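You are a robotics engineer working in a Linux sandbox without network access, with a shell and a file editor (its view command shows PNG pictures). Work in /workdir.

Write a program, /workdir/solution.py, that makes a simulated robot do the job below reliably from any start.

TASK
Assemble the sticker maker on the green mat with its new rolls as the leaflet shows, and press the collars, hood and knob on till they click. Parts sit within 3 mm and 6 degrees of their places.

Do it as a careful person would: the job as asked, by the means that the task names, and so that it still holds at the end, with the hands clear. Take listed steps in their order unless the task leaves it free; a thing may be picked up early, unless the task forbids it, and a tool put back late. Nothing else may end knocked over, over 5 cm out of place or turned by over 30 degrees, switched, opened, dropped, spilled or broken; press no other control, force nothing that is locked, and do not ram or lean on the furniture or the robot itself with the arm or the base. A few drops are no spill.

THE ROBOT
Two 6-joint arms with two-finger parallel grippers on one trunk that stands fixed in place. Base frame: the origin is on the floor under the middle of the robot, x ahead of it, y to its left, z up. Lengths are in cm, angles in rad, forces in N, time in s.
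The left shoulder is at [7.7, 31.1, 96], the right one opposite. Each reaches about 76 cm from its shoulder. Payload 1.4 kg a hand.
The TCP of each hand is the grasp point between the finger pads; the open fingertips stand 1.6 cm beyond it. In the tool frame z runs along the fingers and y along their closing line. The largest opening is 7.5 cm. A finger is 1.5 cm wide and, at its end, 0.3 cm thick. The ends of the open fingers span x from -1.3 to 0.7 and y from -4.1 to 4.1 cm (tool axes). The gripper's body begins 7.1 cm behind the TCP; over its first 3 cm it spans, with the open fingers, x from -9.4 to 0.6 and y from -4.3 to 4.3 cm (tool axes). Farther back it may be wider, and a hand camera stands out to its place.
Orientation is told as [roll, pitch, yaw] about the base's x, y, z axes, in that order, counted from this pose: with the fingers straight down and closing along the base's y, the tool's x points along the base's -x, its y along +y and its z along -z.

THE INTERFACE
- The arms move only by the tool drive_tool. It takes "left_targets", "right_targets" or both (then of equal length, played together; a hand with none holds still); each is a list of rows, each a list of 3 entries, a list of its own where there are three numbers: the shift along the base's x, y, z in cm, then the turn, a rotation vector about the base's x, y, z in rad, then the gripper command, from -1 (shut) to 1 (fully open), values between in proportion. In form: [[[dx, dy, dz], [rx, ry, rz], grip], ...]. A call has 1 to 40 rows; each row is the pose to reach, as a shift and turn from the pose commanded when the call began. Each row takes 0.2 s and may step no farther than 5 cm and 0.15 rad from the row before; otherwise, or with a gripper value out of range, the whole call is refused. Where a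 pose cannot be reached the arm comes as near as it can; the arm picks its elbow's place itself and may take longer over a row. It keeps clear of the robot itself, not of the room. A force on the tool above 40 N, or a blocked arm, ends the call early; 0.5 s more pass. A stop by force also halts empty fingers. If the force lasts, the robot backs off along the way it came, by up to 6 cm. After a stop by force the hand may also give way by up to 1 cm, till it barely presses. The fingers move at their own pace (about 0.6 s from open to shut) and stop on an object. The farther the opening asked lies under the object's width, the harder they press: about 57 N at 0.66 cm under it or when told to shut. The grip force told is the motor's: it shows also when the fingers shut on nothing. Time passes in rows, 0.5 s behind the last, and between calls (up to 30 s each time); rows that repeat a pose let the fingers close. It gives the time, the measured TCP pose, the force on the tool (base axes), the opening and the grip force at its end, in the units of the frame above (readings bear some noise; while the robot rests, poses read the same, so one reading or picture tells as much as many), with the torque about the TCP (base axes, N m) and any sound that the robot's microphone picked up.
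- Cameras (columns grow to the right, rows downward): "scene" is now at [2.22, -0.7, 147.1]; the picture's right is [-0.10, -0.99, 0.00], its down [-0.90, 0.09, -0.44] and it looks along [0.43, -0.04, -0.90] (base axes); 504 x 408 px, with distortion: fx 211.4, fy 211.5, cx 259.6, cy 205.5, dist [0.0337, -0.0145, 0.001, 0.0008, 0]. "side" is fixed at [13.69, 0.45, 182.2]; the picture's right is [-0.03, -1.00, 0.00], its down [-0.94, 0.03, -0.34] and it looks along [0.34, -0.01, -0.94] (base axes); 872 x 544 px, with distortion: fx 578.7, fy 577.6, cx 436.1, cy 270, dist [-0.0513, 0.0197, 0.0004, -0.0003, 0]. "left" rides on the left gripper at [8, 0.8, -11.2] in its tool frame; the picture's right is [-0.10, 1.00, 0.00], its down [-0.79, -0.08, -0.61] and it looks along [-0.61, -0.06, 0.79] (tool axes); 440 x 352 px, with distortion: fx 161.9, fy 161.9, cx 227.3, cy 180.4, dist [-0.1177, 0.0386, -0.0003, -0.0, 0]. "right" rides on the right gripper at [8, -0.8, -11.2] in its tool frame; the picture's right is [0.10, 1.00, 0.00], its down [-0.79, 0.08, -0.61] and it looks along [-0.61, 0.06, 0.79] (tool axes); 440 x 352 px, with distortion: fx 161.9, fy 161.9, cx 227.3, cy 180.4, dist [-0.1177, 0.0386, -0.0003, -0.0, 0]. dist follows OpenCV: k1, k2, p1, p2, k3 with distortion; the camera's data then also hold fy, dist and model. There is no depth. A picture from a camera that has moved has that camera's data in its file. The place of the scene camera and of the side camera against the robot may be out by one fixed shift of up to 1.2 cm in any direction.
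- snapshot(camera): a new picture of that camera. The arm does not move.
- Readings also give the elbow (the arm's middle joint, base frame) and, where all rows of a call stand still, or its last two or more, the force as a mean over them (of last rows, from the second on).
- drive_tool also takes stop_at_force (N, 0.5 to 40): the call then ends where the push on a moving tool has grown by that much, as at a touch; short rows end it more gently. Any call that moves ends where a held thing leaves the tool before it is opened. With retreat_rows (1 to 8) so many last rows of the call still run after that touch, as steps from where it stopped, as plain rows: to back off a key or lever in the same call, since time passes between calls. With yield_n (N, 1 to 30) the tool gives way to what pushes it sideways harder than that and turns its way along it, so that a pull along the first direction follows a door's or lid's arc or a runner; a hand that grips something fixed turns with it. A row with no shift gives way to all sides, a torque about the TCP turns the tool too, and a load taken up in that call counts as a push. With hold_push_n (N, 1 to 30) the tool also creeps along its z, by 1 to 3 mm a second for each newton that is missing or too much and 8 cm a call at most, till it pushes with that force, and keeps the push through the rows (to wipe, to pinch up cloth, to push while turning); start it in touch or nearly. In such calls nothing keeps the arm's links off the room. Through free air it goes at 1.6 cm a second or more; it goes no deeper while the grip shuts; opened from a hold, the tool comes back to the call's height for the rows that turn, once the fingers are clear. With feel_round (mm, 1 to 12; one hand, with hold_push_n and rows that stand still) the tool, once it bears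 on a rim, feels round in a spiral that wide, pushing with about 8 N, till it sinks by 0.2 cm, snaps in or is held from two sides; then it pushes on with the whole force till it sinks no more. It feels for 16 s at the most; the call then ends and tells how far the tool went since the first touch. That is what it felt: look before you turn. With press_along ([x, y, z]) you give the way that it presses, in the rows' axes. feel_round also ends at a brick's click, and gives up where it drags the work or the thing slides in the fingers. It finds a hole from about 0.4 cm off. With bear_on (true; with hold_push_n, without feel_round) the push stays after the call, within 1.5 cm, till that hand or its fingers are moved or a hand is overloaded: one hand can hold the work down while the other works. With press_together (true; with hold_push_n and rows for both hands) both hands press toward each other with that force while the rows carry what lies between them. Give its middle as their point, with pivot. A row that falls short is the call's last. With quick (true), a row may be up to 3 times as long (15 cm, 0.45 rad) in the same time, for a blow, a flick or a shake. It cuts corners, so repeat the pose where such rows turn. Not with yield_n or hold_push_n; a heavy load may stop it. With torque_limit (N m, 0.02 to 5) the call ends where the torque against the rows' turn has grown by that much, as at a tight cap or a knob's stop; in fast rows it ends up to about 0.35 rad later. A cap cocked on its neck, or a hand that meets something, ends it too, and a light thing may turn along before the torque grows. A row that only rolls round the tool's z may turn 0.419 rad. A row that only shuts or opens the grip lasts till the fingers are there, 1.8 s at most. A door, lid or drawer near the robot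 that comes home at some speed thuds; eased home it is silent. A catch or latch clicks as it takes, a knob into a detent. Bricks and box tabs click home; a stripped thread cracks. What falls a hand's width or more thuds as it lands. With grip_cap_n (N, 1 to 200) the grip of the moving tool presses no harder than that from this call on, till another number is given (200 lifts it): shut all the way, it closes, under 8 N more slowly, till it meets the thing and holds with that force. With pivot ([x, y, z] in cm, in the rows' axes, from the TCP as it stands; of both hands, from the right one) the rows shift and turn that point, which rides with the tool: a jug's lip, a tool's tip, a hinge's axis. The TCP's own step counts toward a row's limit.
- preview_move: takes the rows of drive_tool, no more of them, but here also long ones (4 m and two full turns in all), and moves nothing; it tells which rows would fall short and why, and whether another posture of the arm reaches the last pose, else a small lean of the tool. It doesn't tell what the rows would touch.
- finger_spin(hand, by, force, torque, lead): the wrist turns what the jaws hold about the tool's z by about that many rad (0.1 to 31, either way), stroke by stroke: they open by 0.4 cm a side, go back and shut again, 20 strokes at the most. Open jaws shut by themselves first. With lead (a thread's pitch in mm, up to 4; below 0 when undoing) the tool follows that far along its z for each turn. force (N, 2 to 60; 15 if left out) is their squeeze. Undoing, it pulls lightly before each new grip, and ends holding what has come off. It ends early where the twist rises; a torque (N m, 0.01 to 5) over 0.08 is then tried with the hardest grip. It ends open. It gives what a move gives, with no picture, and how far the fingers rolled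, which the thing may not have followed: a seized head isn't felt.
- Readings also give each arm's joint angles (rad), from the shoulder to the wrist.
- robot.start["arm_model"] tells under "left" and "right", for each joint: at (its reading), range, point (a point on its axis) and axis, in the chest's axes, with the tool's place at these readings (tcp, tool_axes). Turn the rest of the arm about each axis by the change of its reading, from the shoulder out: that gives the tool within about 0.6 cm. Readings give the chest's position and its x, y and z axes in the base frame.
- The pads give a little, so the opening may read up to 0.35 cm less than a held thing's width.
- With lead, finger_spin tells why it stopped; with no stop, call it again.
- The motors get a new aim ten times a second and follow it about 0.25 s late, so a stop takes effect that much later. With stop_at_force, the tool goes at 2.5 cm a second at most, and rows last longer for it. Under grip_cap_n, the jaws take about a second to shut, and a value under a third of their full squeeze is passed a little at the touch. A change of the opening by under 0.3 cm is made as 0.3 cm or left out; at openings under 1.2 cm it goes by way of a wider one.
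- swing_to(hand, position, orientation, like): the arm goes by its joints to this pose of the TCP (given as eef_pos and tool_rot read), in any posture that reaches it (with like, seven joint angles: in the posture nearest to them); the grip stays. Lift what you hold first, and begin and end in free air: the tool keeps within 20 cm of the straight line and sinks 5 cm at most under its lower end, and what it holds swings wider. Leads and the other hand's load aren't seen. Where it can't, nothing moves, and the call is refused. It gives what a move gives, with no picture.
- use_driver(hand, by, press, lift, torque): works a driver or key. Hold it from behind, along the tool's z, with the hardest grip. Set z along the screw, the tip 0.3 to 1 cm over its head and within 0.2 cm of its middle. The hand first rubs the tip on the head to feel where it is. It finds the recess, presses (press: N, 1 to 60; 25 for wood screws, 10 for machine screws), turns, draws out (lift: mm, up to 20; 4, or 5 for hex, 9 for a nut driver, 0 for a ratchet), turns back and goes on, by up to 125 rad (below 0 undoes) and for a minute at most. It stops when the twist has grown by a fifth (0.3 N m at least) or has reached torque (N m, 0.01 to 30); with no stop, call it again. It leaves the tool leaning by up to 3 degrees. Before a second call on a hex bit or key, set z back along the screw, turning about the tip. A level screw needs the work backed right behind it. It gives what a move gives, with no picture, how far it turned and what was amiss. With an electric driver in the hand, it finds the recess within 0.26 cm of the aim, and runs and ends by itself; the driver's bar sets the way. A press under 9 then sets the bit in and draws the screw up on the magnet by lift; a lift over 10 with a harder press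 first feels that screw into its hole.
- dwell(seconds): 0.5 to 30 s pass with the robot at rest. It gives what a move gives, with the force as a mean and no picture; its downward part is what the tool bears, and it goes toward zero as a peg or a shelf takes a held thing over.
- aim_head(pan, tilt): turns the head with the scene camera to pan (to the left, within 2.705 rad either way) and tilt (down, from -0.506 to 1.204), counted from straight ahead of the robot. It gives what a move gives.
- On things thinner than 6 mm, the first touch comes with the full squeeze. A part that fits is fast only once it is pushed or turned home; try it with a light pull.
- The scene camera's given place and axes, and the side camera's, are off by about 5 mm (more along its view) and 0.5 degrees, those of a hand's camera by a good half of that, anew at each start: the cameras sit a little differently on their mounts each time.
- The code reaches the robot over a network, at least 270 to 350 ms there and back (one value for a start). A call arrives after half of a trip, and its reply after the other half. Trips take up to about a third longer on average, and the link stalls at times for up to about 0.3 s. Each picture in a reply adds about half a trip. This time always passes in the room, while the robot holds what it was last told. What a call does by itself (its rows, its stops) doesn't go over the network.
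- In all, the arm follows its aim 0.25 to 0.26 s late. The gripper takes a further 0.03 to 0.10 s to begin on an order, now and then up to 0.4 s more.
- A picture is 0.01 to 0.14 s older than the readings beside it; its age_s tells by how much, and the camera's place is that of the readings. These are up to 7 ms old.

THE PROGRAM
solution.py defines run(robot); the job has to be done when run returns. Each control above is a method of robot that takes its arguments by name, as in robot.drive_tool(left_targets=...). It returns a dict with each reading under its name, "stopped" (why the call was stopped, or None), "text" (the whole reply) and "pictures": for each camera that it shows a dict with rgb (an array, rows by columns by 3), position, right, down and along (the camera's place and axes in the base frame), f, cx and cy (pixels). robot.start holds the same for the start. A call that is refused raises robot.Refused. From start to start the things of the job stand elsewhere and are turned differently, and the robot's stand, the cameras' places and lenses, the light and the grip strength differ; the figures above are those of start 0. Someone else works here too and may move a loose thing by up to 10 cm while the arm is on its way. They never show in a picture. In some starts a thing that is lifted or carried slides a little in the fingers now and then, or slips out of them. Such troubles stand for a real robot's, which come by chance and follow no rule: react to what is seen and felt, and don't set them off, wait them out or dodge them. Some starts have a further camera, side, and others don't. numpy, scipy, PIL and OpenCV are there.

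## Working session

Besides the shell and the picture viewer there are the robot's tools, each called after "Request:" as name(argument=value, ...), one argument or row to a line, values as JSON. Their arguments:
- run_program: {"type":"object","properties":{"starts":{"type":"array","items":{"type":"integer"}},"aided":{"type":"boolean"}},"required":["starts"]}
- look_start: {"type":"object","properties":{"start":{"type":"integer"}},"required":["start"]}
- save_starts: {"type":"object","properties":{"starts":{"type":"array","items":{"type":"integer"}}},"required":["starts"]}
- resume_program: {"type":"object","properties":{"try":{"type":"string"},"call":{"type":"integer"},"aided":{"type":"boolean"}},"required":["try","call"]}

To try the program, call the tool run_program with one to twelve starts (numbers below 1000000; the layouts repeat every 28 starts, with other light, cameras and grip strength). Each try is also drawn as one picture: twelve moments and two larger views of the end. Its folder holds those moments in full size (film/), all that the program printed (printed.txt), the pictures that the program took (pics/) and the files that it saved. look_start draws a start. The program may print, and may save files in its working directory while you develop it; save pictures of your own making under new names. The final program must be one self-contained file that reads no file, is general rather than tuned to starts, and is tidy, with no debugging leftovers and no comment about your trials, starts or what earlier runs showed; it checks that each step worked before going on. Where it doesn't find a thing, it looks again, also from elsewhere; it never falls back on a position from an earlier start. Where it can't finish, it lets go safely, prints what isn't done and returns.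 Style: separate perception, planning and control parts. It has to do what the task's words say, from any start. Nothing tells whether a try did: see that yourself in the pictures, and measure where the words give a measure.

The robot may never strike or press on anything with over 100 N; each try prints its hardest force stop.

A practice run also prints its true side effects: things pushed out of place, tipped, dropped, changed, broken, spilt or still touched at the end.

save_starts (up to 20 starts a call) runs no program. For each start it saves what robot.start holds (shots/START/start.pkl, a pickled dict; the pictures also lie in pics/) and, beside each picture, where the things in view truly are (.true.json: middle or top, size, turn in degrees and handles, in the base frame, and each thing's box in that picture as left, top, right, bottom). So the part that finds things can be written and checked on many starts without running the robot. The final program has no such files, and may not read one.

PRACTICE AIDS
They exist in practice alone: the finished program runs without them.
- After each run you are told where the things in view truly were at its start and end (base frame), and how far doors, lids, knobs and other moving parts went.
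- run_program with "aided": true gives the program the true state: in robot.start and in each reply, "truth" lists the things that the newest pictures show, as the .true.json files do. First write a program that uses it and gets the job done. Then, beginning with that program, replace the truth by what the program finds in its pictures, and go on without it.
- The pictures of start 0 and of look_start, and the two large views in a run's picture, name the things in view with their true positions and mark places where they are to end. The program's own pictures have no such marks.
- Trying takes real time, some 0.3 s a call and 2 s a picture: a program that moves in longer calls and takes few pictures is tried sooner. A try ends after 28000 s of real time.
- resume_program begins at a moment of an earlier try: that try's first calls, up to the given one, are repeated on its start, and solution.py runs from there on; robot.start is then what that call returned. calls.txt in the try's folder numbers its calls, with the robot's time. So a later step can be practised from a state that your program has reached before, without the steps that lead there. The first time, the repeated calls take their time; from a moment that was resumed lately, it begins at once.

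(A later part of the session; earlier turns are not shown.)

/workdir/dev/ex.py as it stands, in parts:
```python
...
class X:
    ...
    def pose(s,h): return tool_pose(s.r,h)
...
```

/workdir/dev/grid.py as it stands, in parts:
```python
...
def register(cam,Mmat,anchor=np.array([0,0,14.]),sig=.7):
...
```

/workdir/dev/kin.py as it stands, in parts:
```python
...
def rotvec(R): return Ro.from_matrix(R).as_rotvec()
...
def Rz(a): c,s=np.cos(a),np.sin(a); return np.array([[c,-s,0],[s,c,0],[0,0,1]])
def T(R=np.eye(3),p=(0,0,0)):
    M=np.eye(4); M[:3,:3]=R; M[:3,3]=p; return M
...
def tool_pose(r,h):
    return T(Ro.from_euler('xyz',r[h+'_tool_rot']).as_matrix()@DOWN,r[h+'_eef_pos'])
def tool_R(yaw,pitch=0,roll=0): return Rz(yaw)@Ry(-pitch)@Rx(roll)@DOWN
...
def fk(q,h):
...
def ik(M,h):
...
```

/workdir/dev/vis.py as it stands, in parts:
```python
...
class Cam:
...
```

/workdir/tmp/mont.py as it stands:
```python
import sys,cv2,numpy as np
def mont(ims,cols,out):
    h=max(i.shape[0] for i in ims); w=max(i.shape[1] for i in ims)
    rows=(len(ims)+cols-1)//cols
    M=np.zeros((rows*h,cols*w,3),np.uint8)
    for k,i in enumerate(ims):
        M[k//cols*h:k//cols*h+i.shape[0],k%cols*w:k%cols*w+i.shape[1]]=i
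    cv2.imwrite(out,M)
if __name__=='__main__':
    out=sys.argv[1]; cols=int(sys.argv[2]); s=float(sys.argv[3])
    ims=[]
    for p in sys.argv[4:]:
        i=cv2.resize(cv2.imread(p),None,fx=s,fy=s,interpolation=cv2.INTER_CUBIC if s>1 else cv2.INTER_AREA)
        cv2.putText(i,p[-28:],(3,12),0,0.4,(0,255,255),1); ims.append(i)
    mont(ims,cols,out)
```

Request:
run_program(
  starts=[1,18],
  aided=true,
)

```text
start 1: the program ran to its end; ended at 222 s after 179 calls; force stops 0; side effects: none; picture: runs/005_start1/film.png
truly, at the start (base frame, cm): sticker maker base middle [43.5, 3.0, 77.8], turned -90.0 degrees; adhesive roll middle [54.7, 25.2, 76.8], turned -142.0 degrees; pinch roller middle [34.5, 28.0, 76.8], turned 17.0 degrees; backing paper roll middle [56.9, 12.6, 76.6], turned -159.0 degrees; pinch roller middle [41.9, 16.0, 76.8], turned 73.0 degrees; take-up spool middle [47.9, 16.8, 78.2], turned -71.0 degrees; exit guide middle [29.5, -3.0, 76.9], turned -90.0 degrees; retaining collar middle [32.5, -7.3, 75.4], turned -96.0 degrees; retaining collar middle [50.1, 35.7, 75.4], turned 45.0 degrees; clear hood middle [47.1, -16.9, 78.5], turned 17.0 degrees; winding knob middle [23.4, 8.9, 75.6], turned 70.0 degrees; green project board middle [40.0, 3.0, 74.9], turned -90.0 degrees
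truly, at the end (base frame, cm): sticker maker base middle [43.5, 3.0, 77.8], turned -90.0 degrees; adhesive roll middle [54.7, 25.2, 76.8], turned -142.0 degrees; pinch roller middle [34.5, 28.0, 76.8], turned 17.0 degrees; backing paper roll middle [56.9, 12.6, 76.6], turned -159.0 degrees; pinch roller middle [41.9, 16.0, 76.8], turned 73.0 degrees; take-up spool middle [47.9, 16.8, 78.2], turned -71.0 degrees; exit guide middle [29.5, -3.0, 76.9], turned -90.0 degrees; retaining collar middle [32.5, -7.3, 75.4], turned -96.0 degrees; retaining collar middle [50.1, 35.7, 75.4], turned 45.0 degrees; clear hood middle [47.1, -16.9, 78.5], turned 17.0 degrees; winding knob middle [23.4, 8.9, 75.6], turned 70.0 degrees; green project board middle [40.0, 3.0, 74.9], turned -90.0 degrees; sticker maker leaflet middle [73.5, -2.7, 87.3], turned -84.0 degrees
left [0.3, 0, 0] [0.28 0.27 0.01]
left [0.3, 0, 0] [ 0.38 -0.04  0.31]
left [-0.1, 0, 0] [-0.1  -0.13  0.05]
left [-0.1, 0, 0] [ 0.02  0.06 -0.05]
left [-0.2, 0, 0] [-0.38  0.15 -0.28]
left [-0.2, 0, 0] [-0.13  0.05 -0.06]
left [0, 0.3, 0] [-0.03  0.27  0.  ]
left [0, 0.3, 0] [-0.15  0.27  0.01]
left [0, -0.1, 0] [ 0.01  0.01 -0.01]
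left [0, -0.2, 0] [ 0.02 -0.11  0.03]
left [0, -0.3, 0] [ 0.31 -0.4   0.34]
left [0, 0, 1] [-0.09  0.05  0.62]
left [0, 0, -0.3] [-0.01 -0.06 -0.05]
left [0, 0, -0.7] [-0.01  0.01 -0.5 ]
right [0.3, 0, 0] [ 0.1  -0.04  0.05]
right [0.3, 0, 0] [0.47 0.04 0.24]
right [-0.1, 0, 0] [-0.08  0.07  0.02]
right [-0.1, 0, 0] [ 0.03 -0.03 -0.03]
right [-0.2, 0, 0] [-0.26 -0.14 -0.26]
right [-0.2, 0, 0] [-0.24 -0.05 -0.08]
right [0, 0.3, 0] [-0.08  0.12 -0.01]
right [0, 0.3, 0] [0.26 0.37 0.36]
right [0, -0.1, 0] [ 0.01 -0.01  0.01]
right [0, -0.2, 0] [ 0.01 -0.01  0.01]
right [0, -0.3, 0] [-0.25 -0.42 -0.38]
right [0, 0, 1] [ 0.04 -0.01  0.87]
right [0, 0, -0.3] [-0.03  0.08 -0.12]
right [0, 0, -0.7] [ 0.04 -0.04 -0.49]

start 18: the program ran to its end; ended at 212 s after 179 calls; force stops 0; side effects: none; picture: runs/005_start18/film.png
truly, at the start (base frame, cm): sticker maker base middle [53.5, 3.0, 77.8], turned -90.0 degrees; adhesive roll middle [58.0, 28.5, 76.8], turned -90.0 degrees; pinch roller middle [53.0, 25.2, 76.8], turned -117.0 degrees; backing paper roll middle [55.0, 17.8, 76.8], turned -169.0 degrees; pinch roller middle [41.8, 14.4, 76.8], turned 44.0 degrees; take-up spool middle [57.1, 41.6, 76.1], turned -12.0 degrees; exit guide middle [39.5, -3.0, 76.9], turned -90.0 degrees; retaining collar middle [66.4, 24.1, 75.1], turned -54.0 degrees; retaining collar middle [36.4, 28.0, 75.4], turned -145.0 degrees; clear hood middle [55.4, -22.6, 78.5], turned 113.0 degrees; winding knob middle [33.4, 9.7, 75.6], turned -108.0 degrees; green project board middle [50.0, 3.0, 74.9], turned -90.0 degrees
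truly, at the end (base frame, cm): sticker maker base middle [53.5, 3.0, 77.8], turned -90.0 degrees; adhesive roll middle [58.0, 28.5, 76.8], turned -90.0 degrees; pinch roller middle [53.0, 25.2, 76.8], turned -117.0 degrees; backing paper roll middle [55.0, 17.8, 76.8], turned -169.0 degrees; pinch roller middle [41.8, 14.4, 76.8], turned 44.0 degrees; take-up spool middle [57.1, 41.6, 76.1], turned -12.0 degrees; exit guide middle [39.5, -3.0, 76.9], turned -90.0 degrees; retaining collar middle [66.4, 24.1, 75.1], turned -54.0 degrees; retaining collar middle [36.4, 28.0, 75.4], turned -145.0 degrees; clear hood middle [55.4, -22.6, 78.5], turned 113.0 degrees; winding knob middle [33.4, 9.7, 75.6], turned -108.0 degrees; green project board middle [50.0, 3.0, 74.9], turned -90.0 degrees; sticker maker leaflet middle [85.3, 5.3, 87.3], turned -79.0 degrees
left [0.3, 0, 0] [ 0.16 -0.14 -0.1 ]
left [0.3, 0, 0] [0.41 0.14 0.04]
left [-0.1, 0, 0] [-0.12  0.03 -0.15]
left [-0.1, 0, 0] [-0.2  -0.11 -0.12]
left [-0.2, 0, 0] [-0.24  0.32 -0.27]
left [-0.2, 0, 0] [-0.11  0.   -0.06]
left [0, 0.3, 0] [-0.11  0.18  0.  ]
left [0, 0.3, 0] [-0.04  0.35  0.01]
left [0, -0.1, 0] [ 0.05 -0.05  0.05]
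left [0, -0.2, 0] [ 0.1  -0.15  0.14]
left [0, -0.3, 0] [ 0.21 -0.32  0.35]
left [0, 0, 1] [0.04 0.03 0.94]
left [0, 0, -0.3] [ 0.01 -0.04 -0.02]
left [0, 0, -0.7] [-0.15 -0.02 -0.85]
right [0.3, 0, 0] [ 0.32  0.11 -0.04]
right [0.3, 0, 0] [ 0.3  -0.12  0.01]
right [-0.1, 0, 0] [0.02 0.02 0.03]
right [-0.1, 0, 0] [-0.32 -0.14 -0.56]
right [-0.2, 0, 0] [-0.26 -0.05 -0.12]
right [-0.2, 0, 0] [-0.27 -0.01 -0.04]
right [0, 0.3, 0] [0.37 0.29 0.64]
right [0, 0.3, 0] [-0.06  0.31  0.02]
right [0, -0.1, 0] [ 0.03 -0.03  0.02]
right [0, -0.2, 0] [-0.2  -0.22 -0.34]
right [0, -0.3, 0] [-0.06 -0.21 -0.21]
right [0, 0, 1] [0.05 0.02 1.02]
right [0, 0, -0.3] [-0.02  0.02 -0.2 ]
right [0, 0, -0.7] [-0.06 -0.15 -0.93]
```

```bash
cd /workdir/dev; cat > t2.py <<'E'
import pickle,sys,time; sys.path.insert(0,'../tmp')
from grid import *; from mont import mont
np.set_printoptions(precision=2,suppress=True,linewidth=170)
out={}
for run,mx in (('005_start1',40),('005_start18',50)):
  L=pickle.load(open(f'../runs/{run}/log.pkl','rb'))
  Mm=T(np.eye(3),[mx,3,74.9]); D=[]
  for k,l in enumerate(L):
    c=Cam(l['pic']); o=register(c,Mm); c.tag=l['tag']; c.r=l['r']; c.hand=l['cam']; c.o=o
    Mt=tool_pose(l['r'],l['cam']); Tt=c.M@inv(c.M0)@Mt; D.append(c)
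    if run=='005_start1' and (l['tag']=='hys' or k%2) and l['tag'][0]!='g': print(l['cam'][0],'%-5s %.2f'%(l['tag'],o[0]),'%3.0f'%o[3],Mt[:3,3].round(),'tcp',Tt[:3,3]-Mt[:3,3],'rot',np.degrees(rotvec(Tt[:3,:3]@Mt[:3,:3].T)))
  out[run]=D
pickle.dump(out,open('cams2.pkl','wb'))
mont([cv2.resize(c.rgb[:300,:,::-1],None,fx=1.3,fy=1.3,interpolation=cv2.INTER_CUBIC) for c in out['005_start1'] if c.tag=='grip'],3,'../tmp/a.png')
E
python3 t2.py
```

```text
l rand  0.96  26 [51. 31. 86.] tcp [-0.01 -0.32  0.19] rot [ 1.66 -0.65 -0.14]
l rand  0.99  56 [36. 30. 88.] tcp [-0.26  0.04  0.2 ] rot [ 1.26 -1.34  0.05]
l rand  0.96  28 [40. 28. 86.] tcp [ 0.05 -0.29  0.13] rot [ 1.65 -0.69 -0.7 ]
l rand  0.99  43 [34. 25. 91.] tcp [-0.24  0.09 -0.01] rot [ 1.53 -1.26  0.03]
l rand  0.92   4 [33. 21. 90.] tcp [ 0.13  0.14 -0.02] rot [ 1.42 -1.77 -0.45]
l rand  0.94   5 [48. 14. 88.] tcp [-0.24  0.    0.15] rot [ 1.49 -1.62  0.48]
l rand  0.98  13 [39.  8. 91.] tcp [ 0.01 -0.11 -0.02] rot [ 1.81 -1.79 -0.28]
l rand  0.95   5 [46.  6. 87.] tcp [-0.21 -0.31  0.02] rot [ 1.68 -1.58 -0.2 ]
l rand  0.89   3 [51.  5. 89.] tcp [-0.29 -0.24 -0.03] rot [ 1.74 -1.59  0.29]
l rand  0.99   5 [50. -0. 87.] tcp [-0.08 -0.07 -0.04] rot [ 1.54 -1.88  0.14]
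l rand  0.96  22 [39. -4. 89.] tcp [-0.14 -0.28 -0.24] rot [ 1.88 -2.02 -0.39]
l hys   0.98  10 [40.  5. 86.] tcp [-0.17 -0.21 -0.03] rot [ 1.54 -1.78 -0.2 ]
l hys   0.98  10 [40.  5. 86.] tcp [-0.18 -0.21  0.  ] rot [ 1.55 -1.81 -0.25]
l hys   0.97  10 [41.  5. 86.] tcp [-0.15 -0.23  0.02] rot [ 1.53 -1.8  -0.22]
l hys   0.97   9 [41.  5. 86.] tcp [-0.12 -0.19  0.01] rot [ 1.56 -1.76 -0.17]
l hys   0.97   9 [41.  5. 86.] tcp [-0.09 -0.17 -0.01] rot [ 1.55 -1.77 -0.1 ]
l hys   0.97   9 [40.  5. 86.] tcp [-0.06 -0.11 -0.02] rot [ 1.57 -1.8  -0.07]
l hys   0.97  10 [40.  5. 86.] tcp [-0.06 -0.09 -0.01] rot [ 1.58 -1.81 -0.05]
l hys   0.97   9 [40.  6. 86.] tcp [-0.15 -0.19 -0.  ] rot [ 1.55 -1.78 -0.18]
l hys   0.97  10 [40.  6. 86.] tcp [-0.16 -0.24 -0.02] rot [ 1.57 -1.8  -0.26]
l hys   0.98  10 [40.  6. 86.] tcp [-0.17 -0.23 -0.02] rot [ 1.57 -1.8  -0.26]
l hys   0.97   9 [40.  6. 86.] tcp [-0.14 -0.18  0.02] rot [ 1.57 -1.82 -0.18]
l hys   0.97   9 [40.  5. 86.] tcp [-0.05 -0.06  0.03] rot [ 1.54 -1.86  0.02]
l hys   0.97   9 [40.  5. 87.] tcp [-0.06 -0.07 -0.  ] rot [ 1.56 -1.83 -0.03]
l hys   0.97   9 [40.  5. 87.] tcp [-0.07 -0.08  0.01] rot [ 1.56 -1.82 -0.04]
l hys   0.97   9 [40.  5. 86.] tcp [-0.07 -0.08  0.01] rot [ 1.54 -1.83 -0.02]
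r rand  0.96  12 [ 42. -31.  91.] tcp [-0.21  0.06  0.12] rot [-1.5   2.72  0.46]
r rand  0.98  59 [ 45. -28.  87.] tcp [-0.1  -0.49  0.19] rot [-2.03  2.57  0.  ]
r rand  0.97  24 [ 47. -26.  87.] tcp [-0.21 -0.26 -0.19] rot [-1.96  2.81  0.22]
r rand  0.99  41 [ 50. -24.  90.] tcp [-0.05 -0.31 -0.13] rot [-2.32  2.77  0.7 ]
r rand  0.81  17 [ 51. -23.  89.] tcp [-0.35 -0.34 -0.  ] rot [-1.1   2.14  0.56]
r rand  1.00  17 [ 52. -15.  88.] tcp [-0.26 -0.41  0.09] rot [-2.73  1.13  0.08]
r rand  0.98   2 [ 50. -14.  87.] tcp [-0.13 -0.53 -0.02] rot [-2.73  2.09  0.4 ]
r rand  0.93   1 [ 50. -11.  89.] tcp [ 0.12 -0.81  0.04] rot [-3.01  1.82  0.1 ]
r rand  0.97  14 [39. -8. 90.] tcp [ 0.23 -0.61  0.25] rot [-2.74  0.66  0.52]
r rand  0.98   0 [32. -5. 87.] tcp [ 0.41 -1.05  0.21] rot [-3.34  0.68  0.63]
r rand  0.99   2 [49. -1. 87.] tcp [ 0.06 -1.03 -0.24] rot [-3.05  1.51 -0.34]
r hys   0.98  13 [40. -5. 86.] tcp [-0.01 -0.88  0.06] rot [-3.08  0.96  0.21]
r hys   0.98  13 [40. -5. 86.] tcp [-0.03 -0.89  0.09] rot [-3.07  0.96  0.23]
r hys   0.98  14 [41. -5. 86.] tcp [-0.05 -0.87  0.09] rot [-3.07  0.95  0.18]
r hys   0.98  14 [40. -5. 86.] tcp [-0.01 -0.91  0.07] rot [-3.08  0.99  0.14]
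r hys   0.98  14 [40. -5. 86.] tcp [-0.01 -0.93  0.07] rot [-3.09  0.98  0.13]
r hys   0.98  13 [40. -5. 86.] tcp [ 0.04 -0.93  0.04] rot [-3.05  0.99  0.09]
r hys   0.98  13 [40. -5. 86.] tcp [ 0.09 -1.01  0.07] rot [-3.06  0.98  0.03]
r hys   0.98  13 [40. -5. 86.] tcp [ 0.08 -1.04  0.05] rot [-3.07  0.99 -0.04]
r hys   0.99  14 [40. -5. 86.] tcp [ 0.09 -1.06  0.06] rot [-3.06  0.93 -0.07]
r hys   0.98  14 [40. -5. 86.] tcp [ 0.1  -1.05  0.05] rot [-3.05  0.96 -0.06]
r hys   0.98  15 [40. -5. 86.] tcp [ 0.08 -1.02  0.06] rot [-3.07  0.96 -0.02]
r hys   0.98  12 [40. -5. 86.] tcp [ 0.   -0.91  0.05] rot [-3.07  0.97  0.18]
r hys   0.98  14 [40. -5. 87.] tcp [ 0.02 -0.92  0.06] rot [-3.06  1.01  0.16]
r hys   0.98  14 [40. -5. 87.] tcp [-0.   -0.93  0.04] rot [-3.05  1.    0.14]
r hys   0.98  13 [40. -5. 86.] tcp [-0.03 -0.87  0.07] rot [-3.06  0.92  0.18]
```

View /workdir/tmp/a.png

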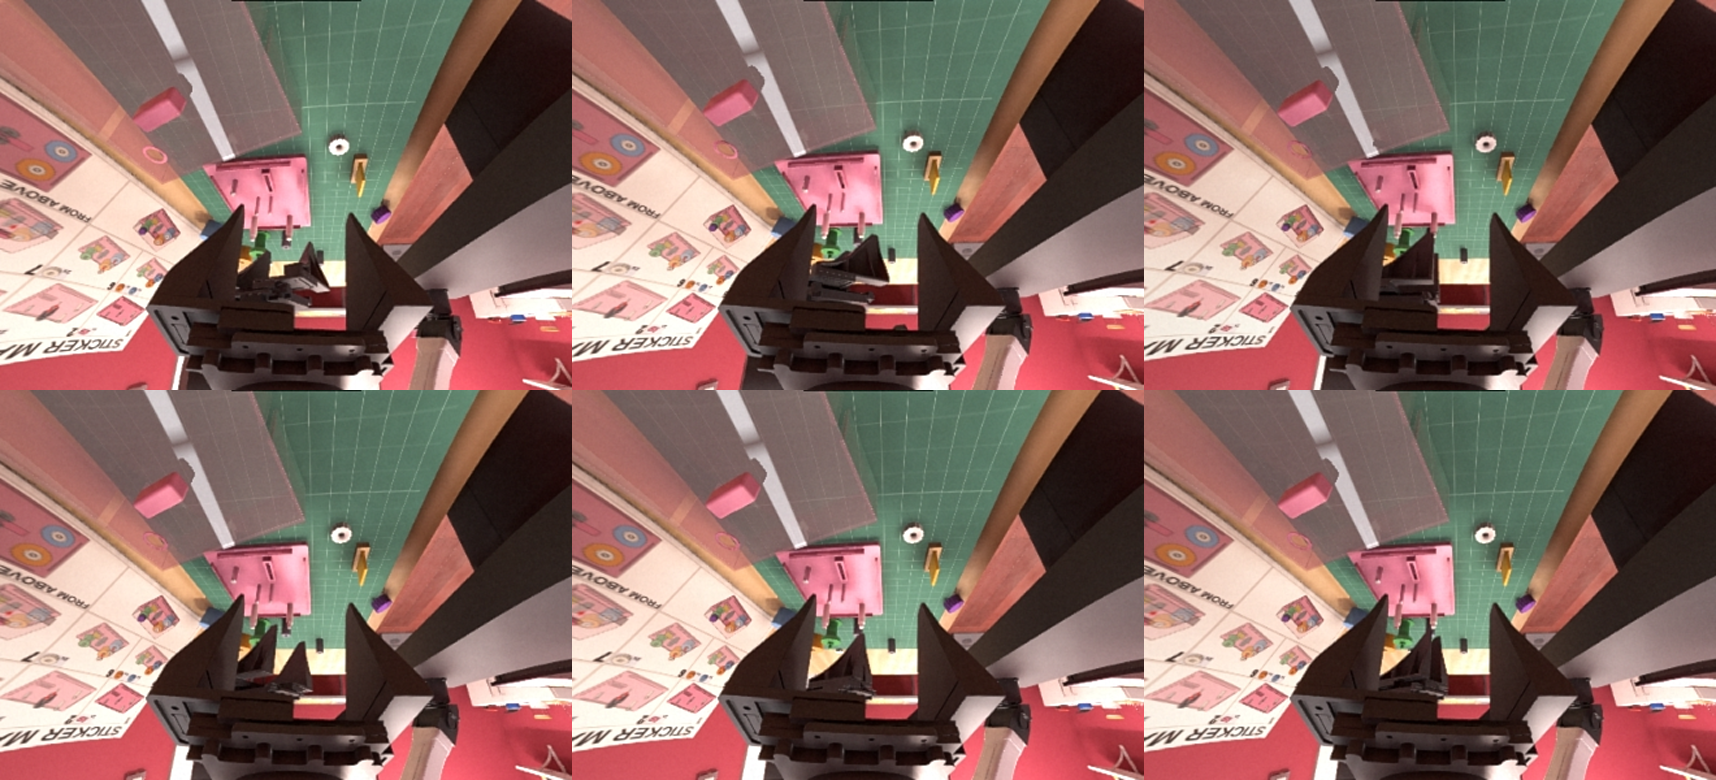

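```bash
cd /workdir; cat > solution.py <<'E'
import sys; sys.path.insert(0,'/workdir/dev')
from ex import *
def run(robot):
    x=X(robot); h='left'; rng=np.random.default_rng(0)
    C=[x.pose(h)]; out=[]
    def cmd(Ms,tag,hold=0):
        rows=[[(M[:3,3]-C[0][:3,3]).tolist(),rotvec(M[:3,:3]@C[0][:3,:3].T).tolist(),1] for M in Ms]
        x.r=robot.drive_tool(left_targets=rows); C[0]=Ms[-1]
        q=ik(x.pose(h),h); out.append((tag,ik(C[0],h),q,np.delete(x.r['left_joint angles'],2),x.r['left_wrist_force']))
    def line(q,n): 
        a=ik(C[0],h); return [fk(a+(q-a)*(i+1)/n,h) for i in range(n)]
    q0=ik(T(tool_R(-.6,.2),[45,5,86]),h)
    cmd(line(q0,14),'go')
    q=q0.copy()
    for sg in (1,-1,-1,1):
        for i in range(7):
            q=q+sg*.003; cmd([fk(q,h)],'step')
    for i in range(3):
        x.r=robot.dwell(seconds=1); out.append(('dwell',q,ik(x.pose(h),h),np.delete(x.r['left_joint angles'],2),x.r['left_wrist_force']))
    for k in range(8):
        q=q0+rng.normal(0,.01,6)
        cmd([fk(q+a*np.array([1,1,1,1.5,1.5,1.5]),h) for a in (.02,-.02,.015,-.012,.009,-.007,.005,-.003,0)],'dither')
    for k in range(8):
        q=q0+rng.normal(0,.01,6)
        cmd([fk(q+a*np.array([1,1,1,1.5,1.5,1.5]),h) for a in (.03,.03,.02,.012,.006,0)],'oneside')
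    for k in range(8):
        q=q0+rng.normal(0,.01,6)
        cmd([fk(q+a*np.array([1,1,1,1.5,1.5,1.5]),h) for a in (.03,.03,.015,0)],'fast')
    pickle.dump(out,open('fr.pkl','wb'))
E
```

```text
(no output)
```

Request:
run_program(
  starts=[1],
)

```text
start 1: the program crashed; ended at 41 s after 33 calls; force stops 0; side effects: none; picture: runs/006_start1/film.png
truly, at the start (base frame, cm): sticker maker base middle [43.5, 3.0, 77.8], turned -90.0 degrees; adhesive roll middle [54.7, 25.2, 76.8], turned -142.0 degrees; pinch roller middle [34.5, 28.0, 76.8], turned 17.0 degrees; backing paper roll middle [56.9, 12.6, 76.6], turned -159.0 degrees; pinch roller middle [41.9, 16.0, 76.8], turned 73.0 degrees; take-up spool middle [47.9, 16.8, 78.2], turned -71.0 degrees; exit guide middle [29.5, -3.0, 76.9], turned -90.0 degrees; retaining collar middle [32.5, -7.3, 75.4], turned -96.0 degrees; retaining collar middle [50.1, 35.7, 75.4], turned 45.0 degrees; clear hood middle [47.1, -16.9, 78.5], turned 17.0 degrees; winding knob middle [23.4, 8.9, 75.6], turned 70.0 degrees; green project board middle [40.0, 3.0, 74.9], turned -90.0 degrees
truly, at the end (base frame, cm): sticker maker base middle [43.5, 3.0, 77.8], turned -90.0 degrees; adhesive roll middle [54.7, 25.2, 76.8], turned -142.0 degrees; pinch roller middle [34.5, 28.0, 76.8], turned 17.0 degrees; backing paper roll middle [56.9, 12.6, 76.6], turned -159.0 degrees; pinch roller middle [41.9, 16.0, 76.8], turned 73.0 degrees; take-up spool middle [47.9, 16.8, 78.2], turned -71.0 degrees; exit guide middle [29.5, -3.0, 76.9], turned -90.0 degrees; retaining collar middle [32.5, -7.3, 75.4], turned -96.0 degrees; retaining collar middle [50.1, 35.7, 75.4], turned 45.0 degrees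; clear hood middle [47.1, -16.9, 78.5], turned 17.0 degrees; winding knob middle [23.4, 8.9, 75.6], turned 70.0 degrees; green project board middle [40.0, 3.0, 74.9], turned -90.0 degrees; sticker maker leaflet middle [73.5, -2.7, 87.3], turned -84.0 degrees
Traceback (most recent call last):
  File "solution.py", line 22, in run
    cmd([fk(q+a*np.array([1,1,1,1.5,1.5,1.5]),h) for a in (.02,-.02,.015,-.012,.009,-.007,.005,-.003,0)],'dither')
    ~~~^^^^^^^^^^^^^^^^^^^^^^^^^^^^^^^^^^^^^^^^^^^^^^^^^^^^^^^^^^^^^^^^^^^^^^^^^^^^^^^^^^^^^^^^^^^^^^^^^^^^^^^^^^^
  File "solution.py", line 8, in cmd
    x.r=robot.drive_tool(left_targets=rows); C[0]=Ms[-1]
        ~~~~~~~~~~~~~~~~^^^^^^^^^^^^^^^^^^^
Refused: row 2 steps farther than a row can; nothing moved
```

```bash
cd /workdir; python3 - <<'E'
import pickle,numpy as np,glob
np.set_printoptions(precision=1,suppress=True,linewidth=150,sign=' ')
o=pickle.load(open(sorted(glob.glob('runs/*/fr.pkl'))[-1],'rb'))
for t,c,q,qr,f in o: print('%-7s %5.0f'%(t,1000*(c-o[0][1])[0]),' '.join('%6.1f'%v for v in 1000*(q-c)),f)
E
```

```text
Traceback (most recent call last):
  File "<stdin>", line 3, in <module>
IndexError: list index out of range
```

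```bash
cd /workdir; sed -i 's/(.02,-.02,.015,-.012,.009,-.007,.005,-.003,0)/(.012,-.012,.010,-.008,.006,-.004,.002,0)/; s/(.03,.03,/(.015,.025,/g' solution.py; sed -i "s/cmd(\[fk(q+a\*np.array(\[1,1,1,1.5,1.5,1.5\]),h)/cmd([fk(q+a*np.array([1,1,-1,1.5,1.5,1.5]),h)/" solution.py; grep -n dither solution.py
```

```text
22:        cmd([fk(q+a*np.array([1,1,-1,1.5,1.5,1.5]),h) for a in (.012,-.012,.010,-.008,.006,-.004,.002,0)],'dither')
```

Request:
run_program(
  starts=[1],
  aided=true,
)

```text
start 1: the program ran to its end; ended at 91 s after 56 calls; force stops 0; side effects: none; picture: runs/007_start1/film.png
truly, at the start (base frame, cm): sticker maker base middle [43.5, 3.0, 77.8], turned -90.0 degrees; adhesive roll middle [54.7, 25.2, 76.8], turned -142.0 degrees; pinch roller middle [34.5, 28.0, 76.8], turned 17.0 degrees; backing paper roll middle [56.9, 12.6, 76.6], turned -159.0 degrees; pinch roller middle [41.9, 16.0, 76.8], turned 73.0 degrees; take-up spool middle [47.9, 16.8, 78.2], turned -71.0 degrees; exit guide middle [29.5, -3.0, 76.9], turned -90.0 degrees; retaining collar middle [32.5, -7.3, 75.4], turned -96.0 degrees; retaining collar middle [50.1, 35.7, 75.4], turned 45.0 degrees; clear hood middle [47.1, -16.9, 78.5], turned 17.0 degrees; winding knob middle [23.4, 8.9, 75.6], turned 70.0 degrees; green project board middle [40.0, 3.0, 74.9], turned -90.0 degrees
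truly, at the end (base frame, cm): sticker maker base middle [43.5, 3.0, 77.8], turned -90.0 degrees; adhesive roll middle [54.7, 25.2, 76.8], turned -142.0 degrees; pinch roller middle [34.5, 28.0, 76.8], turned 17.0 degrees; backing paper roll middle [56.9, 12.6, 76.6], turned -159.0 degrees; pinch roller middle [41.9, 16.0, 76.8], turned 73.0 degrees; take-up spool middle [47.9, 16.8, 78.2], turned -71.0 degrees; exit guide middle [29.5, -3.0, 76.9], turned -90.0 degrees; retaining collar middle [32.5, -7.3, 75.4], turned -96.0 degrees; retaining collar middle [50.1, 35.7, 75.4], turned 45.0 degrees; clear hood middle [47.1, -16.9, 78.5], turned 17.0 degrees; winding knob middle [23.4, 8.9, 75.6], turned 70.0 degrees; green project board middle [40.0, 3.0, 74.9], turned -90.0 degrees; sticker maker leaflet middle [73.5, -2.7, 87.3], turned -84.0 degrees
```

```bash
cd /workdir; python3 - <<'E'
import pickle,numpy as np,glob
np.set_printoptions(precision=1,suppress=True,linewidth=150,sign=' ')
o=pickle.load(open(sorted(glob.glob('runs/*/fr.pkl'))[-1],'rb'))
for t,c,q,qr,f in o: print('%-7s %5.0f'%(t,1000*(c-o[0][1])[0]),' '.join('%6.1f'%v for v in 1000*(q-c)),f)
E
```

```text
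go          0    2.7   -6.4    5.9    5.4    1.6    7.5 [-3.3, 1.5, 0.3]
step        3    1.3   -6.3    5.1   -2.9    1.2    2.2 [-2.1, 2.0, -0.1]
step        6   -1.5   -5.5   -1.3   -1.2   -2.3    1.3 [-0.5, -1.1, 0.7]
step        9   -3.8   -5.0    4.2   -2.3   -6.2   -3.0 [-3.1, 1.6, -0.9]
step       12   -5.1   -5.2   -1.7   -0.2   -7.8   -4.4 [1.8, 0.2, -0.1]
step       15   -1.9   -5.9    1.6    0.1   -5.4   -6.2 [-0.9, 0.6, -0.3]
step       18   -2.7   -5.3   -0.8   -1.1   -7.9   -7.0 [0.7, 0.0, 0.1]
step       21   -2.6   -5.8   -1.8   -0.5   -4.6   -2.1 [-3.4, 2.2, 0.2]
step       18    0.1   -3.3    4.0   -2.9   -1.7    0.6 [-0.8, 1.5, -0.1]
step       15   -0.4   -1.3   -4.9    3.9    0.5   -0.8 [3.1, -1.2, 0.2]
step       12    2.3    3.6   -1.9    5.1    3.5    1.9 [0.2, -1.0, -0.2]
step        9    4.2    5.6   -4.6    7.8    6.2    3.8 [-0.8, -0.3, -0.9]
step        6    0.2    7.2   -2.4    4.1    3.4    2.9 [0.6, 0.1, -0.1]
step        3   -1.8    6.6   -6.0    6.4   -2.5   -2.9 [-0.8, -0.1, -0.1]
step        0    0.5    8.6   -6.9   10.2    2.6    1.4 [-1.4, 0.7, -0.9]
step       -3   -0.0    7.1   -3.9    6.9   -1.0    3.0 [-2.1, 1.7, 0.3]
step       -6    0.2    8.5   -8.9    5.6    0.4    0.4 [-1.6, 0.3, -0.8]
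step       -9    1.9   10.1   -6.5    7.7    2.0    2.1 [1.2, -0.9, -0.5]
step      -12    2.1    9.9   -5.5    3.9    2.7    5.5 [2.1, -1.4, -0.1]
step      -15    3.6   13.4   -8.2   11.0    7.3    7.0 [-0.3, -0.8, -1.0]
step      -18    1.7    5.4    4.3   -1.2    4.2    4.5 [3.1, -1.0, 0.9]
step      -21    3.7    9.9  -12.7   11.3    7.3    5.6 [-1.4, 0.7, -0.1]
step      -18    1.4    3.3    8.5   -5.2    3.8    3.2 [1.0, -0.5, -0.2]
step      -15   -1.7    1.2   -0.8    1.1    0.7   -0.9 [3.3, -1.2, -0.3]
step      -12   -2.9    3.5   -6.6    4.7   -2.5   -2.3 [-0.5, 0.5, -0.8]
step       -9   -4.1    0.1   -6.6    7.0   -4.6   -7.5 [-0.2, 0.0, 0.0]
step       -6   -3.5   -2.4   -1.3    4.2   -6.9   -9.1 [2.8, -0.3, -0.3]
step       -3   -5.3   -2.8    4.0    2.0   -5.5   -3.1 [-4.2, 2.3, -1.3]
step        0   -2.8   -4.7   -1.0    4.9   -5.4   -6.6 [-2.5, 0.9, 0.1]
dwell       0   -3.2   -4.4   -3.1    6.7   -5.5   -7.0 [-0.5, 0.0, -0.3]
dwell       0   -2.9   -4.6   -2.8    6.5   -5.4   -6.7 [-0.8, 0.6, 0.4]
dwell       0   -2.9   -4.5   -2.5    6.2   -5.4   -6.7 [-1.7, 0.1, 0.0]
dither      1   -1.2    2.8   -7.1    8.4   -3.3   -3.6 [0.2, 0.9, 0.1]
dither     13   -3.8   -1.5   -3.1    4.0   -0.1   -5.0 [1.9, -1.0, 0.4]
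dither    -23    1.7    2.5   -6.3    6.1   -2.7    0.8 [-4.2, 2.2, -0.5]
dither      4   -2.0    0.0    0.8    1.7   -4.2   -1.5 [-0.9, 0.1, -0.2]
dither      9   -1.2    4.5   -6.7    5.1   -4.0    1.6 [-0.1, 0.6, 0.8]
dither    -10   -0.3    6.7   -9.4    7.1   -6.7   -2.0 [0.1, -0.1, -0.1]
dither     -7    0.7    4.1   -6.5    7.0   -3.0   -0.4 [-0.2, 1.0, -0.9]
dither     13    1.2   -3.4    3.2    0.7    2.4   -0.3 [-0.5, 0.6, -1.5]
oneside    18    3.9    9.5   -7.2   10.9    8.0    1.2 [-0.3, -0.5, 1.3]
oneside   -13    2.3    7.7    3.1    3.2    6.7    1.0 [2.1, -0.6, -1.3]
oneside    -4    2.6   12.0   -5.6    9.6    5.9    0.7 [-3.5, 1.3, 0.5]
oneside    16    4.4    8.3   -0.2    2.2    9.4    7.1 [1.9, -1.1, -0.4]
oneside    10    3.6   13.6  -11.0   12.6    4.7    4.9 [1.8, -1.3, 0.0]
oneside     0    1.7   11.5  -10.8   12.8    3.6    5.1 [-1.1, 1.3, 0.1]
oneside   -13    3.2   10.0   -6.1    8.0    4.3   -0.9 [0.1, -1.0, 0.0]
oneside    -3    1.6    7.3   -0.1    5.6    5.8    5.0 [-3.8, 1.2, -0.6]
fast        2    1.7   16.6   -8.9   14.4    3.9    5.2 [0.1, 0.2, -0.6]
fast       -2    6.2   12.1   -0.8    6.5    6.3    4.1 [-1.2, 0.7, -0.1]
fast      -23    3.6   10.0   -7.6    9.4    2.4    4.8 [-0.6, -0.1, 0.0]
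fast        7    3.5    9.5    2.4   -0.0    6.0    3.4 [2.1, -2.9, -0.6]
fast        8    5.1    7.6   -3.1    6.4    5.6    2.8 [0.3, 0.0, 0.1]
fast      -14    5.7    8.7    4.1    4.6    7.6    7.5 [-2.2, 1.9, -0.7]
fast        4    2.7   10.1   -1.3    5.5    1.7    4.4 [2.1, -1.9, -0.3]
fast      -24    1.6   11.8   -8.7   10.9    1.4    2.8 [-0.9, -1.1, 0.2]
```

```bash
cd /workdir; cat > solution.py <<'E'
import sys; sys.path.insert(0,'/workdir/dev')
from ex import *
def run(robot):
    x=X(robot); h='left'; rng=np.random.default_rng(0)
    C=[x.pose(h)]; out=[]
    def rec(tag): out.append((tag,C[0],x.pose(h),np.delete(x.r['left_joint angles'],2),x.r['left_wrist_force'],x.r['time_s']))
    def cmd(Ms,tag,**k):
        rows=[[(M[:3,3]-C[0][:3,3]).tolist(),rotvec(M[:3,:3]@C[0][:3,:3].T).tolist(),1] for M in Ms]
        x.r=robot.drive_tool(left_targets=rows,**k); C[0]=Ms[-1]; rec(tag)
    def dw(): x.r=robot.dwell(seconds=.5); rec(' dwell')
    def line(q,n): 
        a=ik(C[0],h); return [fk(a+(q-a)*(i+1)/n,h) for i in range(n)]
    M0=T(tool_R(-.6,.2),[45,5,86]); up=lambda d:T(p=[0,0,d])@M0
    cmd(line(ik(M0,h),14),'go'); dw(); dw()
    for i in range(6): cmd([M0],'hold')
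    for i in range(3): cmd([M0]*6,'hold6')
    for k in range(5):
        cmd([up(1),up(2),up(2),up(1),up(0)],'updown'); dw()
    for k in range(5):
        cmd([up(1),up(2)]+[up(d) for d in np.arange(1.8,-.1,-.2)],'slow'); dw()
    for k in range(12): cmd([up(-.1*k-.1)],'down')
    for k in range(8): cmd([up(-1.2+.02*(k%2))],'tiny')
    pickle.dump(out,open('fr.pkl','wb'))
E
cat > tmp/fr.py <<'E'
import pickle,numpy as np,glob,sys
sys.path.insert(0,'dev'); from kin import *
o=pickle.load(open(sorted(glob.glob('runs/*/fr.pkl'))[-1],'rb'))
f=lambda v:' '.join('%5.1f'%a for a in v)
for t,c,m,qr,F,ts in o: print('%-7s %5.1f'%(t,ts),f(10*(Rz(.57)@(m[:3,3]-c[:3,3]))),'|',f(1000*(ik(m,'left')-ik(c,'left'))),'|',f(F))
E
```

```text
(no output)
```

Request:
run_program(
  starts=[1],
  aided=true,
)

```text
start 1: the program ran to its end; ended at 81 s after 52 calls; force stops 0; side effects: none; picture: runs/008_start1/film.png
truly, at the start (base frame, cm): sticker maker base middle [43.5, 3.0, 77.8], turned -90.0 degrees; adhesive roll middle [54.7, 25.2, 76.8], turned -142.0 degrees; pinch roller middle [34.5, 28.0, 76.8], turned 17.0 degrees; backing paper roll middle [56.9, 12.6, 76.6], turned -159.0 degrees; pinch roller middle [41.9, 16.0, 76.8], turned 73.0 degrees; take-up spool middle [47.9, 16.8, 78.2], turned -71.0 degrees; exit guide middle [29.5, -3.0, 76.9], turned -90.0 degrees; retaining collar middle [32.5, -7.3, 75.4], turned -96.0 degrees; retaining collar middle [50.1, 35.7, 75.4], turned 45.0 degrees; clear hood middle [47.1, -16.9, 78.5], turned 17.0 degrees; winding knob middle [23.4, 8.9, 75.6], turned 70.0 degrees; green project board middle [40.0, 3.0, 74.9], turned -90.0 degrees
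truly, at the end (base frame, cm): sticker maker base middle [43.5, 3.0, 77.8], turned -90.0 degrees; adhesive roll middle [54.7, 25.2, 76.8], turned -142.0 degrees; pinch roller middle [34.5, 28.0, 76.8], turned 17.0 degrees; backing paper roll middle [56.9, 12.6, 76.6], turned -159.0 degrees; pinch roller middle [41.9, 16.0, 76.8], turned 73.0 degrees; take-up spool middle [47.9, 16.8, 78.2], turned -71.0 degrees; exit guide middle [29.5, -3.0, 76.9], turned -90.0 degrees; retaining collar middle [32.5, -7.3, 75.4], turned -96.0 degrees; retaining collar middle [50.1, 35.7, 75.4], turned 45.0 degrees; clear hood middle [47.1, -16.9, 78.5], turned 17.0 degrees; winding knob middle [23.4, 8.9, 75.6], turned 70.0 degrees; green project board middle [40.0, 3.0, 74.9], turned -90.0 degrees; sticker maker leaflet middle [73.5, -2.7, 87.3], turned -84.0 degrees
```

```bash
cd /workdir; python3 tmp/fr.py
```

```text
go        3.5  -2.7  -1.6   1.1 |   4.1  -7.6   8.9   3.7   3.3   5.9 |  -3.1   1.4   0.6
 dwell    4.9  -2.7  -1.4   1.4 |   3.6  -7.9   8.3   4.6   3.2   5.5 |  -0.9   0.2  -0.4
 dwell    6.3  -2.6  -1.5   1.4 |   3.8  -7.7   7.8   4.8   3.3   5.7 |  -0.9   1.0   0.3
hold      7.4  -2.6  -1.5   1.4 |   3.8  -7.7   7.8   4.8   3.3   5.7 |   0.1   1.3   1.2
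hold      8.5  -2.6  -1.5   1.4 |   3.8  -7.7   7.8   4.8   3.3   5.7 |  -1.1   0.6   0.0
hold      9.6  -2.5  -1.5   1.5 |   3.9  -7.1   6.4   5.6   3.3   5.7 |  -0.3   1.4  -0.2
hold     10.6  -2.5  -1.5   1.5 |   3.9  -7.1   6.4   5.6   3.3   5.7 |  -1.0   0.5   0.4
hold     11.7  -2.5  -1.5   1.5 |   3.9  -7.1   6.4   5.6   3.3   5.7 |  -0.5   1.6  -0.3
hold     12.7  -2.5  -1.5   1.5 |   3.9  -7.1   6.4   5.6   3.3   5.7 |  -1.2   0.2  -0.2
hold6    14.8  -2.4  -1.5   1.5 |   3.9  -6.5   5.3   6.1   3.3   5.8 |  -1.6   1.3  -0.1
hold6    16.9  -2.3  -1.6   1.5 |   4.1  -6.2   4.8   6.3   3.3   6.0 |  -1.6  -0.2   1.0
hold6    19.0  -2.2  -1.5   1.5 |   4.0  -5.8   4.1   6.6   3.3   5.8 |   0.3   0.8   0.2
updown   20.8  -0.9  -0.4   3.0 |   1.5  -7.8   1.7   5.0   2.5   2.4 |   0.0  -0.8   0.1
 dwell   22.2  -1.0  -0.3   3.0 |   1.3  -8.1   2.2   4.8   2.4   2.2 |   0.1   0.8   0.4
updown   24.1   0.2  -0.2   3.9 |   1.1  -7.4  -2.5   4.9   2.3   2.0 |   0.1  -0.4   0.0
 dwell   25.4   0.2  -0.3   3.8 |   1.2  -7.7  -1.5   4.2   2.3   2.1 |  -0.9  -0.1  -0.4
updown   27.4  -0.3  -0.7   2.5 |   1.8  -5.5  -0.3   3.8   0.9  -0.2 |   2.3  -1.2   0.4
 dwell   28.8  -0.6   0.4   2.6 |  -0.2  -7.2   2.2   2.9   1.7  -1.2 |  -0.4  -0.3  -0.1
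updown   30.7   1.2   0.4   4.4 |  -0.2  -4.5  -9.5   8.0   1.8  -0.2 |   0.6   0.1   0.2
 dwell   32.1   1.2   0.4   4.4 |  -0.2  -4.5  -9.5   8.0   1.8  -0.2 |  -0.9   0.3   0.2
updown   34.0   0.8   0.2   4.4 |   0.3  -3.8 -10.8  10.6   1.5  -1.6 |  -0.1   0.2  -0.1
 dwell   35.4   0.8   0.2   4.5 |   0.3  -3.9 -11.1  10.9   1.5  -1.6 |  -0.3  -0.4   0.2
slow     38.7   0.0   0.4   2.5 |  -0.1  -5.3  -0.7   2.9   1.5  -2.0 |   0.2   0.5   1.2
 dwell   40.0  -0.1   0.3   2.5 |   0.1  -2.2  -6.1   8.3   1.6  -1.9 |  -0.4  -0.2  -0.3
slow     43.4  -0.4   0.4   2.5 |  -0.0  -3.5  -3.8   7.3   1.6  -2.0 |   0.4  -0.3   1.1
 dwell   44.7  -0.4   0.5   2.4 |  -0.2  -3.7  -3.1   6.7   1.6  -2.2 |   0.7  -0.7   0.4
slow     48.0  -1.1   0.2   1.2 |   0.3  -2.7  -0.1   5.8   1.6  -2.7 |   0.6  -0.6   0.2
 dwell   49.5  -1.2   0.2   1.3 |   0.4  -3.2   0.3   5.8   1.6  -2.6 |  -0.8  -1.3   0.4
slow     52.8   0.1  -0.1   2.3 |   0.9  -2.6  -4.6   6.2   1.8  -1.1 |   0.8   0.2   0.7
 dwell   54.1  -0.0  -0.1   2.2 |   1.0  -3.0  -3.6   5.5   1.8  -0.9 |   0.2  -0.4  -0.3
slow     57.4   1.2   0.1   4.2 |   0.5  -1.7 -13.7  11.4   1.6  -1.4 |  -0.4   0.4  -0.5
 dwell   58.8   1.2   0.2   4.2 |   0.3  -2.0 -13.2  11.2   1.5  -1.6 |  -0.6  -0.6   0.5
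down     59.9  -0.2   0.3   2.9 |   0.2  -4.1  -4.4   7.4   1.6  -1.8 |   0.3   0.2   0.5
down     61.0   0.2  -0.3   3.1 |   1.3  -2.8  -7.5   9.3   1.8  -0.7 |  -2.1   1.1  -0.9
down     62.1   0.4   0.3   4.0 |   0.1  -5.7  -6.0   7.6   1.5  -1.8 |   0.2   0.1   0.3
down     63.2  -0.4  -0.4   3.2 |   1.5  -7.7   0.7   3.9   1.8  -0.5 |   0.5  -0.4   0.5
down     64.3  -0.1  -0.2   3.7 |   1.1  -6.9  -2.6   6.5   1.7  -0.8 |   0.0   0.4   0.2
down     65.4   0.2   0.7   4.3 |  -0.9  -5.8  -7.0   9.8   1.5  -1.8 |   0.0  -0.4   0.2
down     66.6   0.6  -0.1   5.1 |   0.9  -8.4  -5.6   7.9   1.6  -1.0 |   2.0  -1.5   0.5
down     67.7  -0.2   0.1   4.0 |   0.5  -8.8  -0.6   5.3   1.6  -1.5 |  -0.4  -0.2   1.3
down     68.8  -0.7   0.0   3.9 |   0.7 -10.0   2.0   4.9   1.6  -1.3 |   0.5   0.5   0.6
down     69.9   0.0  -0.4   4.4 |   1.6  -8.1  -3.4   7.4   1.8  -0.3 |   0.2  -0.7   0.2
down     71.1   0.1   1.0   4.2 |  -1.4  -5.6  -7.0  10.5   1.7  -1.4 |   0.7  -0.2   1.5
down     72.2  -0.1   0.0   4.1 |   0.6  -8.8  -1.0   5.7   1.6  -1.3 |  -0.3   0.3   0.3
tiny     73.2  -0.2  -0.0   4.0 |   0.8  -6.8  -4.0   8.8   1.7  -1.2 |  -0.1  -0.6   1.0
tiny     74.3  -0.3   0.1   3.5 |   0.6  -6.6  -2.3   6.9   1.7  -1.4 |   0.2   0.0   0.1
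tiny     75.4  -0.3   0.1   3.6 |   0.6  -6.7  -2.6   7.3   1.7  -1.4 |   0.4   0.9   0.2
tiny     76.5  -0.3   1.1   2.5 |  -1.7  -3.5  -4.0   7.4   1.5  -2.6 |  -2.6   3.0  -0.3
tiny     77.6   0.0   0.4   3.3 |  -0.1  -6.3  -2.1   5.4   1.5  -2.0 |   0.2   0.4   0.2
tiny     78.7   0.0   0.4   3.1 |  -0.1  -6.1  -1.6   4.7   1.5  -2.0 |   0.4  -0.2   0.5
tiny     79.8   0.0   0.4   3.2 |  -0.1  -6.2  -1.9   5.0   1.5  -2.0 |  -0.3   0.1   0.9
tiny     80.8   0.0   0.4   3.2 |  -0.1  -6.2  -1.9   5.0   1.5  -2.0 |   0.7   0.7   0.0
```

```bash
cd /workdir/dev; cat > t3.py <<'E'
import pickle
from grid import *
np.set_printoptions(precision=2,suppress=True,linewidth=170)
O=pickle.load(open('cams2.pkl','rb'))
def jac(q,h):
    M=fk(q,h); J=[]
    for i in range(6):
        d=np.zeros(6); d[i]=1e-5; N=fk(q+d,h)
        J.append(np.r_[N[:3,3]-M[:3,3],rotvec(N[:3,:3]@M[:3,:3].T)]/1e-5)
    return np.array(J).T
for run,D in O.items():
  for h in SIDE:
    C=[c for c in D if c.hand==h and c.tag=='rand']
    A=[];Y=[]
    for c in C:
        Mt=tool_pose(c.r,h); Tt=c.M@inv(c.M0)@Mt; q=ik(Mt,h); J=jac(q,h); R=Mt[:3,:3]
        Y.append(np.r_[Tt[:3,3]-Mt[:3,3],rotvec(Tt[:3,:3]@R.T)])
        Z=np.zeros((3,3))
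        A.append(np.c_[J*.03,np.block([[R*.3,Z],[Z,R*.02]]),np.r_[np.eye(3)*.5,Z],np.r_[Z,np.eye(3)*.01],J[:,1:5]*J[2,1:5]*.0005])
    A=np.array(A);Y=np.array(Y); w=np.r_[[1/.1]*3,[1/.004]*3]
    for it in range(4):
        ww=w*(np.r_[.01,.01,1,1,1,1] if it==0 else 1)
        a=(A*ww[:,None]).reshape(-1,A.shape[2]); x=np.linalg.solve(a.T@a+np.eye(a.shape[1]),a.T@(Y*ww).ravel())
        r=Y-A@x
        if it==0: r[:,:2]-=np.median(r[:,:2],0)
        Y[:,:2]-=2*np.round(r[:,:2]/2)
    print(run,h,'res',r.std(0)*np.r_[[10]*3,[57]*3],'max',abs(r).max(0)*np.r_[[10]*3,[57]*3],'raw',Y.mean(0)*np.r_[[10]*3,[57]*3]); print('   ',x)
E
python3 t3.py
python3 - <<'E'
import sys; sys.path.insert(0,'../tmp')
from mont import *
mont([cv2.resize(cv2.imread(f'../shots/{s}/pics/000_left.png')[130:300,100:370],None,fx=1.5,fy=1.5,interpolation=cv2.INTER_CUBIC) for s in range(2,14)],4,'../tmp/a.png')
E
cat ../shots/{2,3,4}/pics/000_left.json
```

```text
005_start1 left res [0.59 0.57 0.78 0.12 0.12 0.12] max [1.28 1.03 1.81 0.26 0.26 0.27] raw [-0.91 -1.39  0.51  1.61 -1.36 -0.1 ]
    [ 0.21 -0.14  0.38 -0.18  0.85  0.03  0.42 -0.29 -0.76 -0.33 -0.09  0.07  0.07 -0.58  0.22  0.04 -1.6  -0.18 -0.36  0.51 -1.02 -0.44]
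005_start1 right res [0.68 0.71 0.59 0.21 0.16 0.2 ] max [1.25 1.27 1.66 0.83 0.35 0.62] raw [ 0.03 -5.94  0.28 -2.48  1.76  0.24]
    [ 0.37 -0.12 -0.16  1.54  1.02  0.21  0.61 -0.25 -0.38 -0.22  0.11  0.21  2.23 -0.14  0.03 -0.46 -0.55  0.7  -0.17 -0.4  -1.15 -0.86]
005_start18 left res [0.43 0.97 0.56 0.1  0.11 0.12] max [1.12 1.7  1.17 0.19 0.28 0.25] raw [ 5.38 -0.2  -2.57 -1.82 -0.49  1.47]
    [-0.27 -0.27  0.4  -0.29 -1.    0.43 -2.66  0.6   1.34 -0.11  0.08 -0.46 -0.31  0.38 -0.09 -0.04 -1.17  0.33 -0.36  0.63 -1.13  0.01]
005_start18 right res [2.25 1.8  1.06 0.56 0.6  0.14] max [8.55 6.57 4.39 2.43 2.47 0.27] raw [-0.08 -3.65 -1.74 -2.64  0.41 -2.3 ]
    [ 0.58 -0.53 -0.21  0.38  1.62  0.97  0.06  0.05  0.3  -0.4  -0.04  0.63  0.41 -0.8  -0.33 -1.29  0.65 -1.07 -0.69 -0.23 -0.5  -0.12]
{"position": [24.24, 9.49, 108.07], "right": [0.0981, 0.9951, -0.0004], "down": [0.7839, -0.0771, 0.6161], "along": [0.6132, -0.0608, -0.7877], "f": 161.9, "cx": 227.3, "cy": 180.4, "fy": 161.9, "dist": [-0.1177, 0.0386, -0.0003, -0.0, 0], "model": "radial", "age_s": 0.093}{"position": [15.83, 49.46, 108.04], "right": [0.0912, 0.9956, 0.0245], "down": [0.7877, -0.0872, 0.6099], "along": [0.6093, -0.0363, -0.792], "f": 161.9, "cx": 227.3, "cy": 180.4, "fy": 161.9, "dist": [-0.1177, 0.0386, -0.0003, -0.0, 0], "model": "radial", "age_s": 0.028}{"position": [24.25, 9.91, 107.97], "right": [0.0984, 0.9951, 0.0042], "down": [0.782, -0.0799, 0.6181], "along": [0.6154, -0.0576, -0.7861], "f": 161.9, "cx": 227.3, "cy": 180.4, "fy": 161.9, "dist": [-0.1177, 0.0386, -0.0003, -0.0, 0], "model": "radial", "age_s": 0.023}
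```

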